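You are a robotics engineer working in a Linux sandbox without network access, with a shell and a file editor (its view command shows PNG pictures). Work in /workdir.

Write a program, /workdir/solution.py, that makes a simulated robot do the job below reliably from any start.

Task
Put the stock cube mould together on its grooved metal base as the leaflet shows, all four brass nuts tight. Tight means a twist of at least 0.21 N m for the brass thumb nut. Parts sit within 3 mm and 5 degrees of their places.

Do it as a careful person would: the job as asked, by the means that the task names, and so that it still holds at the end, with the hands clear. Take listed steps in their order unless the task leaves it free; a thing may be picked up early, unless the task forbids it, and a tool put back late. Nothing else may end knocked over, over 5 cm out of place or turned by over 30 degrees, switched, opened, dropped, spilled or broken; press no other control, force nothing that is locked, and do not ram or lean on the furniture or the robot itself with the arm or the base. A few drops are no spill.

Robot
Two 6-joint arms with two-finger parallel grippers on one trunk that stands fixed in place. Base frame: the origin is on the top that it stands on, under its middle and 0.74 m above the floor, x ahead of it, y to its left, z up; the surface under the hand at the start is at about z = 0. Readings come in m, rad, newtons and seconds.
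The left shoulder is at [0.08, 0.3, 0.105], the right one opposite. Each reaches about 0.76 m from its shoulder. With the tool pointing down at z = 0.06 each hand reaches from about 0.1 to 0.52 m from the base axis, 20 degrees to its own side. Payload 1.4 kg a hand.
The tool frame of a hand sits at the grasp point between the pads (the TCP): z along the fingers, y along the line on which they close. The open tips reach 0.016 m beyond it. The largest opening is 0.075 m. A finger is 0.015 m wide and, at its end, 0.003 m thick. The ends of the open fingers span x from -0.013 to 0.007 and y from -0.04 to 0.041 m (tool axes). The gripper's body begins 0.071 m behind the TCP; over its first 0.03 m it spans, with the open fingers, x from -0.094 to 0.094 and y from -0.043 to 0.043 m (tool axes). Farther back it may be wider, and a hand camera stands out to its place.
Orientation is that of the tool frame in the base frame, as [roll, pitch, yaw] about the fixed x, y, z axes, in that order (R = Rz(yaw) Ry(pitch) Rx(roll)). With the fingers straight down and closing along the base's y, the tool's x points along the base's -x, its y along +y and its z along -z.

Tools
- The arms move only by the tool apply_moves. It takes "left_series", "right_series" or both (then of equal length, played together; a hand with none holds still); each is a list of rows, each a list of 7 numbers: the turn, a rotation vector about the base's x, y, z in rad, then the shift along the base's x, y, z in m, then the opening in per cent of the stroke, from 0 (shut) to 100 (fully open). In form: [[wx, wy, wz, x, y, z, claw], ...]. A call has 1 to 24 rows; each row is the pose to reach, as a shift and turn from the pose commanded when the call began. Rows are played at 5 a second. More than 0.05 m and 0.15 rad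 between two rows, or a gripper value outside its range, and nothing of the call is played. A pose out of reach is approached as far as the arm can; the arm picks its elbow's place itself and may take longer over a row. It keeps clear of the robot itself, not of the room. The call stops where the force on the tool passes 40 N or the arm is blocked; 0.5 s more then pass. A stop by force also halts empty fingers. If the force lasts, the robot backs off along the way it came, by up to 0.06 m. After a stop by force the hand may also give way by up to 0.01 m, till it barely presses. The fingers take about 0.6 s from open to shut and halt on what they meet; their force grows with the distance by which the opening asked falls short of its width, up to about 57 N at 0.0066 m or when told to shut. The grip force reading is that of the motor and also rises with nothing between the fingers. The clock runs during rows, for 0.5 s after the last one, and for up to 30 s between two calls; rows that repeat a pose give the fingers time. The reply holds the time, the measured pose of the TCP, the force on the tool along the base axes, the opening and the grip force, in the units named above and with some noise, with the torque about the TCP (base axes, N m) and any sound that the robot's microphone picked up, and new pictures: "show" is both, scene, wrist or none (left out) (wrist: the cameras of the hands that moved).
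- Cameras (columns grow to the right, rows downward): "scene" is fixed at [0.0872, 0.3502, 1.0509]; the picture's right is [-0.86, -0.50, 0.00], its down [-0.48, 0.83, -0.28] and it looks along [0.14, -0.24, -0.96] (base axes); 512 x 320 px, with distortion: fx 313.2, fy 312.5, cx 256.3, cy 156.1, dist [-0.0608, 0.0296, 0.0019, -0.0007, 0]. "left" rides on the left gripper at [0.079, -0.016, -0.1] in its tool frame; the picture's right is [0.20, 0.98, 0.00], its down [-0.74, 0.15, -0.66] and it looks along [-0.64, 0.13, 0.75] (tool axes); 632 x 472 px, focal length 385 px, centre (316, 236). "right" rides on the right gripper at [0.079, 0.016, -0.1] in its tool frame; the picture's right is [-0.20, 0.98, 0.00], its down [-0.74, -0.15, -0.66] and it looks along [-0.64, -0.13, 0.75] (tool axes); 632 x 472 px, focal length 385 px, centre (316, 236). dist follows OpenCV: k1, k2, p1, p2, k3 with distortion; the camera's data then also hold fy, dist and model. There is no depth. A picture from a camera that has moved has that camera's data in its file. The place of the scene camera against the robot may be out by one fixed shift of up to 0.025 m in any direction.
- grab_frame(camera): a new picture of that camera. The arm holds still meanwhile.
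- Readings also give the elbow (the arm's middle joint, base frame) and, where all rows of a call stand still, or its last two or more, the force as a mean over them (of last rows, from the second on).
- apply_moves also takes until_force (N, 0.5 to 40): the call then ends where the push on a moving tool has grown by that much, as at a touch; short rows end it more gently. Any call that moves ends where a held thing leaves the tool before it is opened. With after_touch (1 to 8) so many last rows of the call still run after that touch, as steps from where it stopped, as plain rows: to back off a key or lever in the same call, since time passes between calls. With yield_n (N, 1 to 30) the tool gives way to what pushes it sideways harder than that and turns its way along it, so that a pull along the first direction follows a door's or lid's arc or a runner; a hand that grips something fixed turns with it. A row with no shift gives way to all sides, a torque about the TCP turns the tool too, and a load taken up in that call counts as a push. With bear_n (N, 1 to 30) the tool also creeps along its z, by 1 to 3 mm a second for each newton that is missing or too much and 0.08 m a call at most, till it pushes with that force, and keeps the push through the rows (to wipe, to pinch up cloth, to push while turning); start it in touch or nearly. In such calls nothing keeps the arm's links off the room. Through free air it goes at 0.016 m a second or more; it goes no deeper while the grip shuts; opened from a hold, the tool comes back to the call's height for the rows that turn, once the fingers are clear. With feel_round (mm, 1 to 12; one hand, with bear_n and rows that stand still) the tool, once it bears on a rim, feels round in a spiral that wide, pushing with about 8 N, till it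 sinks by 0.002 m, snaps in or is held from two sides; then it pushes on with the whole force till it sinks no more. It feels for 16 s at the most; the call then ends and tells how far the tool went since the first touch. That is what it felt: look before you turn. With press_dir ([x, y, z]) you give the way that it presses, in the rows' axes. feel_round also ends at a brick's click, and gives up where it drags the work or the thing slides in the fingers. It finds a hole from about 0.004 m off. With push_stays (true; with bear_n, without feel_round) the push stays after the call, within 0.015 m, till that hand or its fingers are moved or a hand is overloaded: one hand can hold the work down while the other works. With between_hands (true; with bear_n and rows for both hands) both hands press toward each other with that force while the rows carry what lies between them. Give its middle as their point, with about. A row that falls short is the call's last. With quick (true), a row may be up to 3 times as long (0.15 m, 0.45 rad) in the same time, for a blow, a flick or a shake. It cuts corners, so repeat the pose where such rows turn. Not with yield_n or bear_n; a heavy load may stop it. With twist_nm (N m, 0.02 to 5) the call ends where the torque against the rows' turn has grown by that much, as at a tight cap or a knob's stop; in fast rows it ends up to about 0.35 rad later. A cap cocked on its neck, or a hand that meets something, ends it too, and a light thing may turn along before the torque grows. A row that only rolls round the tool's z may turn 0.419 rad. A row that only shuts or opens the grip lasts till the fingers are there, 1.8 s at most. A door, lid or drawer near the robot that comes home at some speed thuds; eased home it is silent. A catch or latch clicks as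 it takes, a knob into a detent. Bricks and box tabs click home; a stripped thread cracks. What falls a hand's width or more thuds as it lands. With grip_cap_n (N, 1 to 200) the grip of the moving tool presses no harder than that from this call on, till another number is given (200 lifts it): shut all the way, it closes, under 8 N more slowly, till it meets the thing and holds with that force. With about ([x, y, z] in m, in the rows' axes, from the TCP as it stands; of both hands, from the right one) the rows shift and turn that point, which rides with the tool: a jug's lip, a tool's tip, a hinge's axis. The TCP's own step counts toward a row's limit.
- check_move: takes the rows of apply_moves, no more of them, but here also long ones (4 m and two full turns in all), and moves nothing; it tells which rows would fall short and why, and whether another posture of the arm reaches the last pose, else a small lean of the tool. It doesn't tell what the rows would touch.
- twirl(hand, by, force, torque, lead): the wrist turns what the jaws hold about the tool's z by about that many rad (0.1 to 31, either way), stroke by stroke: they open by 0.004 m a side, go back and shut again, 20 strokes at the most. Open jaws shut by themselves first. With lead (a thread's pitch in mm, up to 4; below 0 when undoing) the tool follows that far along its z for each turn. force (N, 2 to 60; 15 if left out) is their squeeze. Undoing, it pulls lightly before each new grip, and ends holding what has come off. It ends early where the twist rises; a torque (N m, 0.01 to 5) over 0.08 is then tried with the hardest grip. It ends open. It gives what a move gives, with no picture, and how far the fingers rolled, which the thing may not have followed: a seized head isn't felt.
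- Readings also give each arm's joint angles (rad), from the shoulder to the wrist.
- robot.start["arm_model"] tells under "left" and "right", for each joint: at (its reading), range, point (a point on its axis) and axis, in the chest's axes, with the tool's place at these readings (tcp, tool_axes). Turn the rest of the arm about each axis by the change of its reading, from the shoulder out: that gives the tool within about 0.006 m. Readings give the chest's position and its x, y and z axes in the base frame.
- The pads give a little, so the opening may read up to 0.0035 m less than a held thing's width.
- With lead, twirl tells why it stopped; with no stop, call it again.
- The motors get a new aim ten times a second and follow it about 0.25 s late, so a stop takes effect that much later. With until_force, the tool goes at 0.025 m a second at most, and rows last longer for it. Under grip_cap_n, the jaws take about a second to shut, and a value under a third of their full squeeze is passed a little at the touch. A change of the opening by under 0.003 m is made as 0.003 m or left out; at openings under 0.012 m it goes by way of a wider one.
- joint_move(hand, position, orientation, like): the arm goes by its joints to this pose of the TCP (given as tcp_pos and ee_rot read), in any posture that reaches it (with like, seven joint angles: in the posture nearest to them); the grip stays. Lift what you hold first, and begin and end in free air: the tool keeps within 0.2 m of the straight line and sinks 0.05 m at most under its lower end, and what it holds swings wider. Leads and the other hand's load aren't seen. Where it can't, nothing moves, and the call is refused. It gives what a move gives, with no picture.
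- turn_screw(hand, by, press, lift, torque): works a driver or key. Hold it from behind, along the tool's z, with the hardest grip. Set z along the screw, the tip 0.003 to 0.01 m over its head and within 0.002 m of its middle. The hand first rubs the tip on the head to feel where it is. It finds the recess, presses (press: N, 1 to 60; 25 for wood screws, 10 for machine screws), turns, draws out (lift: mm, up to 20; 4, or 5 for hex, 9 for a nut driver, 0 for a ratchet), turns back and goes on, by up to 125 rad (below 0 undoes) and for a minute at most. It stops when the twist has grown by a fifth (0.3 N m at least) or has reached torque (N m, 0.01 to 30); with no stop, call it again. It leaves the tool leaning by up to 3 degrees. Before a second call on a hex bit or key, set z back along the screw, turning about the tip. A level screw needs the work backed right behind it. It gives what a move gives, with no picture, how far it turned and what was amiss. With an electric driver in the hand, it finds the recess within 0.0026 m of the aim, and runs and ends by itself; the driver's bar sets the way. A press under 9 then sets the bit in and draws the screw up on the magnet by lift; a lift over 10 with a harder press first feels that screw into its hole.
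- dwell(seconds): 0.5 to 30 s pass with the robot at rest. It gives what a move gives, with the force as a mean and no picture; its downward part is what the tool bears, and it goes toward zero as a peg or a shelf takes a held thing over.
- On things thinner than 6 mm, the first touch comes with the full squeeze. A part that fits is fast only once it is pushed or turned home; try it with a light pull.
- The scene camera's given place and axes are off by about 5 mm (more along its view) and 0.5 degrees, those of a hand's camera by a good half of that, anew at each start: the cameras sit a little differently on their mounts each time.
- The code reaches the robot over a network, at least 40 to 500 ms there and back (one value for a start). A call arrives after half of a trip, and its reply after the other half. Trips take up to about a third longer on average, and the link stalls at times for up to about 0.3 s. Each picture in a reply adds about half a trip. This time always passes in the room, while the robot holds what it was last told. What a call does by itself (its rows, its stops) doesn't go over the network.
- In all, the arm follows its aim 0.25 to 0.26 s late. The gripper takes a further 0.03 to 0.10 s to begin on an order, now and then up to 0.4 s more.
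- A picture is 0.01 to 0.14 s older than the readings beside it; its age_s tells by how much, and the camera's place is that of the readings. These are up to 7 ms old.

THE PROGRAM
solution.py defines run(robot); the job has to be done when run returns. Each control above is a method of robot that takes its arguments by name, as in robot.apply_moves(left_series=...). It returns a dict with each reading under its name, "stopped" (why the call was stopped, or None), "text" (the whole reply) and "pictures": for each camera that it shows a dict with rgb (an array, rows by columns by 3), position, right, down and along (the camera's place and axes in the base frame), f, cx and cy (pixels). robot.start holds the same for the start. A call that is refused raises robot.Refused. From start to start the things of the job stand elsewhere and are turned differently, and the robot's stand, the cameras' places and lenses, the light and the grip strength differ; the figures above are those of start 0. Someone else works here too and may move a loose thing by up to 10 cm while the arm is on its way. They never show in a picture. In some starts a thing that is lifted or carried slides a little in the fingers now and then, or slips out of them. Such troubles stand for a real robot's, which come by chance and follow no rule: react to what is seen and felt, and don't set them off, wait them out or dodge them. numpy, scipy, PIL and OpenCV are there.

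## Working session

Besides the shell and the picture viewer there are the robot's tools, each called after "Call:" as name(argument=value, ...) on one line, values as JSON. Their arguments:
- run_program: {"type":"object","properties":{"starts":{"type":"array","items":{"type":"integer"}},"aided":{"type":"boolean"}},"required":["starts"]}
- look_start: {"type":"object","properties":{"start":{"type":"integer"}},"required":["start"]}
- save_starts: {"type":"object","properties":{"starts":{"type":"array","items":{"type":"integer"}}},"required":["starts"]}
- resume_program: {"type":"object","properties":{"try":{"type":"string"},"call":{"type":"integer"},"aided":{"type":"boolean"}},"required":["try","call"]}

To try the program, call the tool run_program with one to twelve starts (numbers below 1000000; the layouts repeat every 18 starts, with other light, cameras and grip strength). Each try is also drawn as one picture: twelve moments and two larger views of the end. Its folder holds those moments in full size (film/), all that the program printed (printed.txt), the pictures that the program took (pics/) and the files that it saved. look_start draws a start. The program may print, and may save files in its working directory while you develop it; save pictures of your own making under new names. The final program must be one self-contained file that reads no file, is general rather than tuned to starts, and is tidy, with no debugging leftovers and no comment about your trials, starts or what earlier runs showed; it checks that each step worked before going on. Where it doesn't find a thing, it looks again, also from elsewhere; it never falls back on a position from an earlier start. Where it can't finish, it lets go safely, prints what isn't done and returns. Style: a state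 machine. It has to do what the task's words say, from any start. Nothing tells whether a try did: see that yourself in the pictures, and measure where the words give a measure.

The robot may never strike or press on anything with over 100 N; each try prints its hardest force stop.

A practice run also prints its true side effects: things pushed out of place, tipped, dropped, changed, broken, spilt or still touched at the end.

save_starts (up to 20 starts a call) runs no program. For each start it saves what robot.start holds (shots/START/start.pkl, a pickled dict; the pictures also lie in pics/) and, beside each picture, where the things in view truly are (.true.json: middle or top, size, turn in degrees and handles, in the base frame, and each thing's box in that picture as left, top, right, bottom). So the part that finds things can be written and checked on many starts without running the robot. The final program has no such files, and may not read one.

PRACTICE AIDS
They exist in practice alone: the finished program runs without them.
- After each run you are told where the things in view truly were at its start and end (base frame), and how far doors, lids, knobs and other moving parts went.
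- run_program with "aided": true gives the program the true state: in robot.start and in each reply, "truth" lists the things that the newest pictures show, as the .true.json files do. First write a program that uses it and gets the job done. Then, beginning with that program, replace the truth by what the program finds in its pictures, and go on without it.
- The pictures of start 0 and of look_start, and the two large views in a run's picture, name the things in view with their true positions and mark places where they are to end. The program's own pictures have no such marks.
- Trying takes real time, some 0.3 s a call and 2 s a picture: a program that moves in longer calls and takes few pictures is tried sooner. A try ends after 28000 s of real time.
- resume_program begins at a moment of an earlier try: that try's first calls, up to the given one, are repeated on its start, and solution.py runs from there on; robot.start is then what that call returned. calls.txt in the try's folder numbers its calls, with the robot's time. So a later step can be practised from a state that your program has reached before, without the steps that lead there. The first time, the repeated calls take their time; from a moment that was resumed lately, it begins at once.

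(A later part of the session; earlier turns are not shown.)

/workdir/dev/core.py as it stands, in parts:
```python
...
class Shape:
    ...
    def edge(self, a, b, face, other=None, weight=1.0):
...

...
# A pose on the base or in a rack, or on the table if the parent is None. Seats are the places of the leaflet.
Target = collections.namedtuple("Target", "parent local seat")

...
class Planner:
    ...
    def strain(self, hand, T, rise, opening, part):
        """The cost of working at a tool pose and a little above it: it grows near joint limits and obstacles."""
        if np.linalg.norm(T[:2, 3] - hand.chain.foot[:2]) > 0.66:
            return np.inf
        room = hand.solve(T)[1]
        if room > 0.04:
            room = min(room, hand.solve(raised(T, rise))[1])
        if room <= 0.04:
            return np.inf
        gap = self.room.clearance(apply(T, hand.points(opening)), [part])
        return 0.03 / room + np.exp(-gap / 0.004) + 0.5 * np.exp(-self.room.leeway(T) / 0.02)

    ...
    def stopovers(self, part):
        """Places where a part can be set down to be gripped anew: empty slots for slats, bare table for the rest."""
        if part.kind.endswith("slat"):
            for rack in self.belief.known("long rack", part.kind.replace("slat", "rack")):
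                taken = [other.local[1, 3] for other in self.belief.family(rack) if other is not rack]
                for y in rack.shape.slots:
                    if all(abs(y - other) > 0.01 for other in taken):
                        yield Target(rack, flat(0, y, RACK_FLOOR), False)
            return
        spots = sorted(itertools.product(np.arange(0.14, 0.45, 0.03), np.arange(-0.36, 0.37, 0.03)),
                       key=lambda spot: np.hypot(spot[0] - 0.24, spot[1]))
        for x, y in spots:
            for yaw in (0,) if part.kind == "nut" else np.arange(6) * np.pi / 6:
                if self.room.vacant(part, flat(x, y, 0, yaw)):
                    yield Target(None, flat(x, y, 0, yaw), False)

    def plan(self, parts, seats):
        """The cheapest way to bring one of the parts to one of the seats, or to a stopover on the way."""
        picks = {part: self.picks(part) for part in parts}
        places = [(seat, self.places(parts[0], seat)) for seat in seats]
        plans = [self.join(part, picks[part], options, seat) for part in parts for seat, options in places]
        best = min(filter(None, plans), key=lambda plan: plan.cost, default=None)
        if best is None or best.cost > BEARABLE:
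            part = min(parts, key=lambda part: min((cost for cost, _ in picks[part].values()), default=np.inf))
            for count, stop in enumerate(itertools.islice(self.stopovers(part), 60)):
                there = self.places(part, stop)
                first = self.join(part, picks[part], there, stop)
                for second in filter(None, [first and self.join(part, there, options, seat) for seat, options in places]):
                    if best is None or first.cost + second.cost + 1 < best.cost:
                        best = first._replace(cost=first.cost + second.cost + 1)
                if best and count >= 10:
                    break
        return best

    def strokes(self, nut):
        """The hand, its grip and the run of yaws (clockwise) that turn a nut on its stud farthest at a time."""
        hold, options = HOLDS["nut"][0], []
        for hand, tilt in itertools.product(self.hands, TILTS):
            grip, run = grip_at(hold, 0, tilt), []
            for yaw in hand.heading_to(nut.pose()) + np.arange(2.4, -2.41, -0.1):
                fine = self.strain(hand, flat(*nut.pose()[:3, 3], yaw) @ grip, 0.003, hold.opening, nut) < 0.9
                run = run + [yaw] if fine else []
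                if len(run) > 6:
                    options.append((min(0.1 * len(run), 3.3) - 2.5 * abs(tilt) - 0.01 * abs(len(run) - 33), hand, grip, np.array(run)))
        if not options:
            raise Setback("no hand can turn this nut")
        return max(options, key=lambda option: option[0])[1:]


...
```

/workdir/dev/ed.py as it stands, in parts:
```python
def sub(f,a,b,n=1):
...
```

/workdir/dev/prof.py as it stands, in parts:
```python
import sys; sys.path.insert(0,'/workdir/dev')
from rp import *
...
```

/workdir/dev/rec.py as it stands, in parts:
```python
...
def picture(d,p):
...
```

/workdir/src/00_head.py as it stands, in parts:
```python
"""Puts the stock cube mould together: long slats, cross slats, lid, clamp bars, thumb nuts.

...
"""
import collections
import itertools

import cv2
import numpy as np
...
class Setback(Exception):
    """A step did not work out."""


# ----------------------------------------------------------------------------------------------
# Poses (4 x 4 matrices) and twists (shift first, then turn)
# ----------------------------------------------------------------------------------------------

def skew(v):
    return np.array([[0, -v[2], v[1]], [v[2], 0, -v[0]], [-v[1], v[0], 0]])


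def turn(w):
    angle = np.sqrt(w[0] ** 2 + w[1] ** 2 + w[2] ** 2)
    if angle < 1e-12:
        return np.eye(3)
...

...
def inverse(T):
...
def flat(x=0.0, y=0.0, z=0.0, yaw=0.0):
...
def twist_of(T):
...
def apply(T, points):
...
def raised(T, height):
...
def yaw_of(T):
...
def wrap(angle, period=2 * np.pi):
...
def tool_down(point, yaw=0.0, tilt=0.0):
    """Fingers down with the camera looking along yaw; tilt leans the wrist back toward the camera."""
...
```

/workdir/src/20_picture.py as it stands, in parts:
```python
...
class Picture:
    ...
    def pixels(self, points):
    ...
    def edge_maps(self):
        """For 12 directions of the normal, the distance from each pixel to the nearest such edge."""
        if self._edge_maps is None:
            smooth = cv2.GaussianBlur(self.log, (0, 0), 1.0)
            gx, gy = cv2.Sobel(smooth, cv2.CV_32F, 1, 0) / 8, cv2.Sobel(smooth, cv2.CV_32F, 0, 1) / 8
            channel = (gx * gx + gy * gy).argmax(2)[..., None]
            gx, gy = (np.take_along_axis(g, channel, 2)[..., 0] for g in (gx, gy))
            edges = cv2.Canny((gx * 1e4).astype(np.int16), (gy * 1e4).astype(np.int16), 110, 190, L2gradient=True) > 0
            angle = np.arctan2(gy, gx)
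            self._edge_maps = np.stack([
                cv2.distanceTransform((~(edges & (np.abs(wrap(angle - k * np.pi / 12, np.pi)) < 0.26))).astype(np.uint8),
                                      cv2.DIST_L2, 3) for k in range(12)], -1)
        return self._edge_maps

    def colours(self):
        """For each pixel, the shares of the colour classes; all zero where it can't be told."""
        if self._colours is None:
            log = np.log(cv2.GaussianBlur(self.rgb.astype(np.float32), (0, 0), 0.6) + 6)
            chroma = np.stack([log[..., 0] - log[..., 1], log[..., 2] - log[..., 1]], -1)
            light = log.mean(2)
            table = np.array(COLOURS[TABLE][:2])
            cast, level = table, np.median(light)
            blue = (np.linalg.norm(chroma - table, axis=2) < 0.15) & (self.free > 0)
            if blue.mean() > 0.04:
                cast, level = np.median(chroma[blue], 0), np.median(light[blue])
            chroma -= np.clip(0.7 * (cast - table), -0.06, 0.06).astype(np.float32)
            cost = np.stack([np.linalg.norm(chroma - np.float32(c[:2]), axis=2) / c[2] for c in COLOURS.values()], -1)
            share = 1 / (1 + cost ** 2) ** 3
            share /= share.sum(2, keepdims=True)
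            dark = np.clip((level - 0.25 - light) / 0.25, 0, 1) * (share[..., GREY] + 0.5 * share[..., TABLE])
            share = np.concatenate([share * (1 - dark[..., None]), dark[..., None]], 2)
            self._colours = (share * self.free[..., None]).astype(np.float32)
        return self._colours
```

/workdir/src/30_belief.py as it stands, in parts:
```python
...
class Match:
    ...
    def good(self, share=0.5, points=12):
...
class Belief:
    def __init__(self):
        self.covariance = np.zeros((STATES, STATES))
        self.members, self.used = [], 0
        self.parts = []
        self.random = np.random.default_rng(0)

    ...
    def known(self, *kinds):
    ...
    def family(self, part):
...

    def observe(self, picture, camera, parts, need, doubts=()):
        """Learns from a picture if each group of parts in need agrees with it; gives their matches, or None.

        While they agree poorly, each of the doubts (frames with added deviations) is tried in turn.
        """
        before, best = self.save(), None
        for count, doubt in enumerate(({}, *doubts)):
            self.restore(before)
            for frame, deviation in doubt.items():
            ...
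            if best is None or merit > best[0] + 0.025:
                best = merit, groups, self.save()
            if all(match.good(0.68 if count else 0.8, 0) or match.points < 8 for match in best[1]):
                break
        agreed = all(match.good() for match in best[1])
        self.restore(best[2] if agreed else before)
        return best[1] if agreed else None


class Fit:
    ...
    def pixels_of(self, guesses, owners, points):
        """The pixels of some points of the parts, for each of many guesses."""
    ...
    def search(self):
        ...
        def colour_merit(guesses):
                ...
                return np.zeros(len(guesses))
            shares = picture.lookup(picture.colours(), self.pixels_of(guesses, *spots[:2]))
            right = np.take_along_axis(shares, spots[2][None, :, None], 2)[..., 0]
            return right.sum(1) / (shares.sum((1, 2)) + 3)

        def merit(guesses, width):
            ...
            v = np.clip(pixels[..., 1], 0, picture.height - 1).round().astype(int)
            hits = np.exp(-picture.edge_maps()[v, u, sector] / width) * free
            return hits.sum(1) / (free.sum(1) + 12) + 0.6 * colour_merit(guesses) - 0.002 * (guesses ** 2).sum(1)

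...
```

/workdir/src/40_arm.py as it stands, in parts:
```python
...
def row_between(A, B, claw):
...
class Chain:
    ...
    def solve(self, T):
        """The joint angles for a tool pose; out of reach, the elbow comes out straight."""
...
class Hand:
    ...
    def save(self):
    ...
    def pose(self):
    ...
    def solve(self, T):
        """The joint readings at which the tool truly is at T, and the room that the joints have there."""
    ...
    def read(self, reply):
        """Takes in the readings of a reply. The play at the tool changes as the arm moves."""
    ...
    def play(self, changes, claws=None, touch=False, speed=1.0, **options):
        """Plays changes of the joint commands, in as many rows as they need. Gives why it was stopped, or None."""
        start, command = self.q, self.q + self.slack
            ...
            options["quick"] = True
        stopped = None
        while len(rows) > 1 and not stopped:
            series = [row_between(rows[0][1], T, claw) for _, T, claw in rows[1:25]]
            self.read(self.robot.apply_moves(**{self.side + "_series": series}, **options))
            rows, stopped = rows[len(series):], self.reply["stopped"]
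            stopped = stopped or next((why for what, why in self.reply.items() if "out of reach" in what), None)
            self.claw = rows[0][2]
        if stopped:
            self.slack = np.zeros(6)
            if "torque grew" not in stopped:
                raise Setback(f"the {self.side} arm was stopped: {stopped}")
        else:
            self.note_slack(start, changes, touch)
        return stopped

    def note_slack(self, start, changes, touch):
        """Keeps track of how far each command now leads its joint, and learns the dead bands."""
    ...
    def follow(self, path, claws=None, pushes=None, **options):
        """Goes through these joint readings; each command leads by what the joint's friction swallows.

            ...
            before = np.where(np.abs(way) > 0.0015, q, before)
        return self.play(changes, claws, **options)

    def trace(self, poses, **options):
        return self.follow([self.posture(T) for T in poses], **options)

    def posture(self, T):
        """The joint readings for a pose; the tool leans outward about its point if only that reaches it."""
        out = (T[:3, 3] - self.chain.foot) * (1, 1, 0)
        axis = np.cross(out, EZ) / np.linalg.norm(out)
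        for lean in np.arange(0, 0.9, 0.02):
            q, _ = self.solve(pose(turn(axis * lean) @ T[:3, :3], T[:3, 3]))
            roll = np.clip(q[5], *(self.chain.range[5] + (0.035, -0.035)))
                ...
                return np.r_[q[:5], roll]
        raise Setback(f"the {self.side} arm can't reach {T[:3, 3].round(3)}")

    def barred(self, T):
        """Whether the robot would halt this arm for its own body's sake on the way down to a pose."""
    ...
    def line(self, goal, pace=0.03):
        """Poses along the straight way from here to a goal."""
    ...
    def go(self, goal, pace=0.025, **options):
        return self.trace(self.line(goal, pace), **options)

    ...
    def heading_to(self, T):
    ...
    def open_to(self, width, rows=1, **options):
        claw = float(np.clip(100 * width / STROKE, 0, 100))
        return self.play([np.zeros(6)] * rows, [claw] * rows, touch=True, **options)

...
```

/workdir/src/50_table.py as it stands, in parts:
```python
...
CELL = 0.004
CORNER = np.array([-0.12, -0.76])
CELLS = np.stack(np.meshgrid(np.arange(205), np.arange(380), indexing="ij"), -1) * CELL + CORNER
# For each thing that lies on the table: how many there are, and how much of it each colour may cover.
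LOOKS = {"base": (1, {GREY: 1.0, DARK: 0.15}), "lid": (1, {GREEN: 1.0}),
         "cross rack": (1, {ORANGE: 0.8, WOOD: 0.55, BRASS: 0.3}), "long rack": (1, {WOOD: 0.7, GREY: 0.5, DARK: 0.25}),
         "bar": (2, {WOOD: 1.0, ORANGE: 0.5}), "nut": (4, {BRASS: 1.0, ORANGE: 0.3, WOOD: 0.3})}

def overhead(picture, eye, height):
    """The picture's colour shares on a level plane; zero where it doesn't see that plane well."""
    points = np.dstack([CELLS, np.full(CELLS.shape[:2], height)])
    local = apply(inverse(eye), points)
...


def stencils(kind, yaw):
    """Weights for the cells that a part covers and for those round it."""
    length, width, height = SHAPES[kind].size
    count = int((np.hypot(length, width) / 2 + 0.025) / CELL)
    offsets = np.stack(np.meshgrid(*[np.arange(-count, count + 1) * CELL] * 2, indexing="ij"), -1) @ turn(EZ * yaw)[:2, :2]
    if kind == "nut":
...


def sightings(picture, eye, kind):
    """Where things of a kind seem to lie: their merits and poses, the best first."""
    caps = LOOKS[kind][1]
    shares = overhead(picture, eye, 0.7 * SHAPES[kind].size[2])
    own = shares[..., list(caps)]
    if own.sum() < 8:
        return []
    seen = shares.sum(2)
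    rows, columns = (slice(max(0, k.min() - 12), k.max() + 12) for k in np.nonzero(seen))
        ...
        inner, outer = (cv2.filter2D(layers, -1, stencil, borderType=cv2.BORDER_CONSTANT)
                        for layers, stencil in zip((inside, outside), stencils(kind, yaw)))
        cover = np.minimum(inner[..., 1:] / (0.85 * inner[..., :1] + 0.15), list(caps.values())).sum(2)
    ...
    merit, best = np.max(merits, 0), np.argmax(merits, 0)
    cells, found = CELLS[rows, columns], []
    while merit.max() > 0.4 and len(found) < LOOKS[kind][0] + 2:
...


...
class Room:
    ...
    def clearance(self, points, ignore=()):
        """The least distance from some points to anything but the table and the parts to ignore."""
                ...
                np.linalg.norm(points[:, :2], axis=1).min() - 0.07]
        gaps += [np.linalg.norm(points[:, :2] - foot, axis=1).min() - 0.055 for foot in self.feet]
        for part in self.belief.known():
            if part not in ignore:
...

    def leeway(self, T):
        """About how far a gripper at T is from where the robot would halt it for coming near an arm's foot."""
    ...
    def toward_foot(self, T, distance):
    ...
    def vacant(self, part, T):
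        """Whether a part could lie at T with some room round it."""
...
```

```bash
cd /workdir; cp -r src /workdir/dev/src_020; cat dev/ed.py; cat > /tmp/e.py <<'E'
import sys; sys.path.insert(0,'/workdir/dev')
from ed import sub
sub('src/00_head.py','import collections\n','import collections\nimport contextlib\nimport functools\n')
sub('src/00_head.py','''    """A step did not work out."""
''','''    """A step did not work out."""


class OutOfReach(Setback):
    """An arm can't get to a pose."""


class Lost(Setback):
    """A part isn't where it was thought to be."""

    def __init__(self, part):
        super().__init__(f"the {part.kind} isn't where it was")
        self.part = part
''')
sub('src/20_picture.py','the distance from each pixel to the nearest such edge."""','the distance from each pixel to the nearest such edge, in quarter pixels."""')
sub('src/20_picture.py','''            self._edge_maps = np.stack([
                cv2.distanceTransform((~(edges & (np.abs(wrap(angle - k * np.pi / 12, np.pi)) < 0.26))).astype(np.uint8),
                                      cv2.DIST_L2, 3) for k in range(12)], -1)
''','''            others = (np.uint8(~(edges & (np.abs(wrap(angle - k * np.pi / 12, np.pi)) < 0.26))) for k in range(12))
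            self._edge_maps = np.stack([cv2.convertScaleAbs(cv2.distanceTransform(other, cv2.DIST_L2, 3), alpha=4)
                                        for other in others], -1)
''')
sub('src/20_picture.py','(share * self.free[..., None]).astype(np.float32)','(share * self.free[..., None]).astype(np.float16)')
sub('src/30_belief.py','np.exp(-picture.edge_maps()[v, u, sector] / width)','np.exp(picture.edge_maps()[v, u, sector] / (-4 * width))')
sub('src/30_belief.py','''self.pixels_of(guesses, *spots[:2]))
''','''self.pixels_of(guesses, *spots[:2])).astype(float)
''')
sub('src/30_belief.py','''        self.parts = []
''','''        self.parts, self.matches = [], {}
''')
sub('src/30_belief.py','''    def observe(self, picture, camera, parts, need, doubts=()):
        """Learns from a picture if each group of parts in need agrees with it; gives their matches, or None.

        While they agree poorly, each of the doubts (frames with added deviations) is tried in turn.
        """''','''    def observe(self, picture, camera, parts, need, doubts=(), may_hide=None):
        """Learns from a picture if each group of parts in need agrees with it; gives their matches, or None.

        While they agree poorly, each of the doubts (frames with added deviations) is tried in turn.
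        """''')
sub('src/30_belief.py','''                best = merit, groups, self.save()
''','''                best, self.matches = (merit, groups, self.save()), matches
''')
sub('src/30_belief.py','''        agreed = all(match.good() for match in best[1])
''','''        agreed = all(match.good() or may_hide in group and match.points < 45 for group, match in zip(need, best[1]))
''')
sub('src/40_arm.py','''        stopped = None
        while len(rows) > 1 and not stopped:
            series = [row_between(rows[0][1], T, claw) for _, T, claw in rows[1:25]]
            self.read(self.robot.apply_moves(**{self.side + "_series": series}, **options))
            rows, stopped = rows[len(series):], self.reply["stopped"]
            stopped = stopped or next((why for what, why in self.reply.items() if "out of reach" in what), None)
            self.claw = rows[0][2]
        if stopped:
            self.slack = np.zeros(6)
            if "torque grew" not in stopped:
                raise Setback(f"the {self.side} arm was stopped: {stopped}")
        else:
            self.note_slack(start, changes, touch)
        return stopped
''','''        while len(rows) > 1:
            series = [row_between(rows[0][1], T, claw) for _, T, claw in rows[1:25]]
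            reply = self.robot.apply_moves(**{self.side + "_series": series}, **options)
            self.read(reply)
            rows = rows[len(series):]
            self.claw = rows[0][2]
            short = next((why for what, why in reply.items() if "out of reach" in what), None)
            if reply["stopped"] or short:
                self.slack = np.zeros(6)
                raise (Setback if reply["stopped"] else OutOfReach)(f"{self.side} arm: {reply['stopped'] or short}")
        self.note_slack(start, changes, touch)
''')
sub('src/40_arm.py','''in as many rows as they need. Gives why it was stopped, or None."""''','''in as many rows as they need."""''')
sub('src/40_arm.py','        return self.play(changes, claws, **options)','        self.play(changes, claws, **options)')
sub('src/40_arm.py','        return self.follow([self.posture(T) for T in poses], **options)','        self.follow([self.posture(T) for T in poses], **options)')
sub('src/40_arm.py','        return self.trace(self.line(goal, pace), **options)','        self.trace(self.line(goal, pace), **options)')
sub('src/40_arm.py','        return self.play([np.zeros(6)] * rows','        self.play([np.zeros(6)] * rows')
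sub('src/40_arm.py','''the tool leans outward about its point if only that reaches it."""''','''the tool leans outward or inward about its point if only that reaches it."""''')
sub('src/40_arm.py','''        for lean in np.arange(0, 0.9, 0.02):
''','''        for lean in sorted(np.arange(45, -30 if np.linalg.norm(out) < 0.25 else -1, -1) * 0.02, key=abs):
''')
sub('src/40_arm.py','''raise Setback(f"the {self.side} arm can't reach''','''raise OutOfReach(f"the {self.side} arm can't reach''')
sub('src/50_table.py','''def overhead(picture, eye, height):
    """The picture's colour shares on a level plane; zero where it doesn't see that plane well."""
    points = np.dstack([CELLS, np.full(CELLS.shape[:2], height)])''','''def overhead(picture, eye, height):
    """The picture's colour shares on a level plane; zero where it doesn't see that plane well."""
    points = np.dstack([CELLS, np.full(CELLS.shape[:2], height)])''')
sub('src/50_table.py','np.arange(205)','np.arange(206)')
sub('src/50_table.py','''def stencils(kind, yaw):''','''def stencils(kind, yaw, cell):''')
sub('src/50_table.py','''    count = int((np.hypot(length, width) / 2 + 0.025) / CELL)
    offsets = np.stack(np.meshgrid(*[np.arange(-count, count + 1) * CELL]''','''    count = int((np.hypot(length, width) / 2 + 0.025) / cell)
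    offsets = np.stack(np.meshgrid(*[np.arange(-count, count + 1) * cell]''')
sub('src/50_table.py','''def sightings(picture, eye, kind):
    """Where things of a kind seem to lie: their merits and poses, the best first."""
    caps = LOOKS[kind][1]
    shares = overhead(picture, eye, 0.7 * SHAPES[kind].size[2])
    own = shares[..., list(caps)]
    if own.sum() < 8:
        return []
''','''def sightings(picture, eye, kind, caps):
    """Where things of a kind seem to lie: their merits and poses, the best first."""
    scale = 1 if kind in ("bar", "nut") else 2
    shares, cells = (cv2.resize(layers, None, fx=1 / scale, fy=1 / scale, interpolation=cv2.INTER_LINEAR)
                     for layers in (overhead(picture, eye, 0.7 * SHAPES[kind].size[2]), CELLS))
    own = shares[..., list(caps)]
    if (own.sum(2) > 0.5).sum() < 6:
        return []
''')
sub('src/50_table.py','stencils(kind, yaw)))','stencils(kind, yaw, scale * CELL)))')
sub('src/50_table.py','cells, found = CELLS[rows, columns], []','cells, found = cells[rows, columns], []')
sub('src/50_table.py','''        gaps += [np.linalg.norm(points[:, :2] - foot, axis=1).min() - 0.055 for foot in self.feet]
''','''        gaps += [np.maximum(np.linalg.norm(points[:, :2] - foot, axis=1) - 0.055, points[:, 2] - 0.08).min() for foot in self.feet]
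''')
E
python3 /tmp/e.py
cat > src/60_plan.py <<'E'


# ----------------------------------------------------------------------------------------------
# Choosing the hand, the grip and the way
# ----------------------------------------------------------------------------------------------

TILTS = np.r_[0:0.65:0.1, -0.2, -0.4]
BEARABLE = 4.0


class Grip:
    """A way to hold a part. Tips is the pose of the finger tips on it, with z toward the hand."""

    def __init__(self, tips, tilt, width, opening, cost):
        self.tips, self.tilt, self.width, self.opening, self.cost = tips, tilt, width, opening, cost
        self.tool = tips @ tool_down((0, 0, 0), 0, tilt) @ flat(z=-FINGER_TIP)


def grips(tips, places, width, opening, cost=0.0, tilt_cost=0.5):
    return [Grip(tips @ flat(place), tilt, width, opening, cost + max(tilt_cost * tilt, -2 * tilt) + 12 * abs(place))
            for place in places for tilt in TILTS]


GRIPS = {"long slat": grips(flat(z=0.020), (0, -0.03, 0.03, -0.06, 0.06), 0.005, 0.018),
         "cross slat": grips(flat(z=0.019), (-0.002, -0.032, 0.028), 0.005, 0.016, tilt_cost=1.2),
         "lid": grips(flat(z=0.016), (0,), 0.0155, 0.034) + grips(flat(z=0.016, yaw=np.pi / 2), (0,), 0.047, 0.064, 1.0),
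         "bar": grips(flat(z=0.004), (0, -0.025, 0.025, -0.05, 0.05), 0.024, 0.040),
         "nut": grips(flat(z=0.005), (0,), 0.027, 0.042)}
# The height over its seat at which each part is lined up.
GATES = {"long slat": 0.016, "cross slat": 0.034, "lid": 0.012, "bar": 0.030, "nut": 0.010}

# A pose on the base or in a rack, or on the table if the parent is None. Seats are the places of the leaflet.
Target = collections.namedtuple("Target", "parent local seat")
# The grip fits the part once the part's frame is turned by spin.
Plan = collections.namedtuple("Plan", "cost hand part grip spin target")


def where(target):
    return target.local if target.parent is None else target.parent.pose() @ target.local


def upright(T):
    return flat(*T[:3, 3], yaw_of(T))


class Reach:
    """A hand at a part or a target, whose frame is turned by spin to suit it."""

    def __init__(self, room, hand, site, spin, tool, cost):
        self.room, self.hand, self.site, self.spin, self.tool, self.cost = room, hand, site, spin, tool, cost

    @functools.cached_property
    def allowed(self):
        return self.tool is None or self.room.leeway(self.tool) > 0.03 or not self.hand.barred(self.room.toward_foot(self.tool, 0.006))


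class Planner:
    def __init__(self, belief, hands, room):
        self.belief, self.hands, self.room = belief, hands, room
        self.mishaps = []

    def strain(self, hand, T, rise, opening, part, margin=0.04):
        """The cost of working at a tool pose and a little above it: it grows near joint limits and obstacles."""
        if np.linalg.norm(T[:2, 3] - hand.chain.foot[:2]) > 0.66:
            return np.inf
        room = hand.solve(T)[1]
        if room > margin:
            room = min(room, hand.solve(raised(T, rise))[1])
        if room <= margin:
            return np.inf
        gap = self.room.clearance(apply(T, hand.points(opening)), [part])
        return 0.03 / room + np.exp(-gap / 0.004) + 0.5 * np.exp(-self.room.leeway(T) / 0.02)

    def aversion(self, hand, T):
        """The cost of going back to about where something went wrong."""
        twists = [twist_of(inverse(T) @ other) for culprit, other in self.mishaps if culprit is hand]
        return sum(1.5 * np.exp(-np.linalg.norm(twist[:3]) / 0.12 - np.linalg.norm(twist[3:]) / 0.6) for twist in twists)

    def reaches(self, part, sites, rise, ways):
        """For each way (a hand and a grip), the bearable reaches at some sites, which come with the part's pose there."""
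        found = collections.defaultdict(list)
        for (hand, grip), (site, T) in itertools.product(ways, sites):
            for spin in hand.heading_to(T) - yaw_of(T) + np.arange(-1.8, 1.9, 0.45) if part.kind == "nut" else (0.0, np.pi):
                tool = T @ flat(yaw=spin) @ grip.tool
                cost = self.strain(hand, tool, rise, grip.opening, part)
                if cost < BEARABLE:
                    found[hand, grip].append(Reach(self.room, hand, site, spin, tool, cost + self.aversion(hand, tool)))
        return found

    def picks(self, part):
        if part.parent in self.hands:
            return {(part.parent, part.parent.grip): [Reach(self.room, part.parent, part, 0.0, None, 0.0)]}
        return self.reaches(part, [(part, upright(part.pose()))], 0.02, itertools.product(self.hands, GRIPS[part.kind]))

    def places(self, part, targets, ways):
        rise = GATES[part.kind] if targets[0].seat else 0.015
        return self.reaches(part, [(target, where(target)) for target in targets], rise, ways)

    @staticmethod
    def join(picks, places, limit=np.inf):
        """The cheapest plan with the same hand and grip at both ends, if there is one under a limit."""
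        pairs = [(way[1].cost + pick.cost + place.cost, way, pick, place)
                 for way in picks for pick in picks[way] for place in places.get(way, ())]
        for cost, (hand, grip), pick, place in sorted(pairs, key=lambda pair: pair[0]):
            if cost < limit and pick.allowed and place.allowed:
                return Plan(cost, hand, pick.site, grip, pick.spin, place.site._replace(local=place.site.local @ flat(yaw=place.spin)))
        return None

    def stopovers(self, part):
        """Places where a part can be set down to be gripped anew: empty slots for slats, bare table for the rest."""
        if part.kind.endswith("slat"):
            for rack in self.belief.known("long rack", part.kind.replace("slat", "rack")):
                taken = [other.local[1, 3] for other in self.belief.family(rack) if other is not rack]
                for y in rack.shape.slots:
                    if all(abs(y - other) > 0.01 for other in taken):
                        yield Target(rack, flat(0, y, RACK_FLOOR), False)
            return
        spots = sorted(itertools.product(np.arange(0.14, 0.45, 0.03), np.arange(-0.36, 0.37, 0.03)),
                       key=lambda spot: np.hypot(spot[0] - 0.24, spot[1]))
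        for x, y in spots:
            for yaw in (0,) if part.kind == "nut" else np.arange(6) * np.pi / 6:
                if self.room.vacant(part, flat(x, y, 0, yaw)):
                    yield Target(None, flat(x, y, 0, yaw), False)

    def plan(self, parts, seats):
        """The cheapest way to bring one of the parts to one of the seats, or to a stopover on the way."""
        ways = list(itertools.product(self.hands, GRIPS[parts[0].kind]))
        picks, places = {part: self.picks(part) for part in parts}, self.places(parts[0], seats, ways)
        parts = sorted(parts, key=lambda part: min((pick.cost for some in picks[part].values() for pick in some), default=np.inf))
        best = None
        for part in parts:
            best = self.join(picks[part], places, best.cost if best else np.inf) or best
        if best is None or best.cost > BEARABLE:
            for count, stop in enumerate(itertools.islice(self.stopovers(parts[0]), 60)):
                there, limit = self.places(parts[0], [stop], ways), best.cost - 1 if best else np.inf
                first = self.join(picks[parts[0]], there, limit)
                if first and (second := self.join(there, places, limit - first.cost)):
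                    best = first._replace(cost=first.cost + second.cost + 1)
                if best and count >= 10:
                    break
        return best

    def aside(self, part):
        """A plan to set a held part down anywhere safe."""
        picks = self.picks(part)
        return next(filter(None, (self.join(picks, self.places(part, [stop], picks)) for stop in self.stopovers(part))), None)

    def strokes(self, nut):
        """The hand, its grip and the run of yaws (clockwise) that turn a nut on its stud farthest at a time."""
        options = []
        for hand, grip in itertools.product(self.hands, GRIPS["nut"]):
            run, heading = [], hand.heading_to(nut.pose())
            cost = 2.5 * abs(grip.tilt) + self.aversion(hand, flat(*nut.pose()[:3, 3], heading) @ grip.tool)
            for yaw in heading + np.arange(2.4, -2.41, -0.1):
                fine = self.strain(hand, flat(*nut.pose()[:3, 3], yaw) @ grip.tool, 0.003, grip.opening, nut, 0.07) < 0.9
                run = run + [yaw] if fine else []
                if len(run) > 6:
                    options.append((min(0.1 * len(run), 3.3) - cost - 0.01 * abs(len(run) - 33), hand, grip, np.array(run)))
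        if not options:
            raise Setback("no hand can turn this nut")
        return max(options, key=lambda option: option[0])[1:]
E
```

```text
def sub(f,a,b,n=1):
    f='/workdir/'+f; s=open(f).read(); assert s.count(a)>=1,(f,a); assert n==0 or s.count(a)==n,(f,a,s.count(a)); open(f,'w').write(s.replace(a,b))
```

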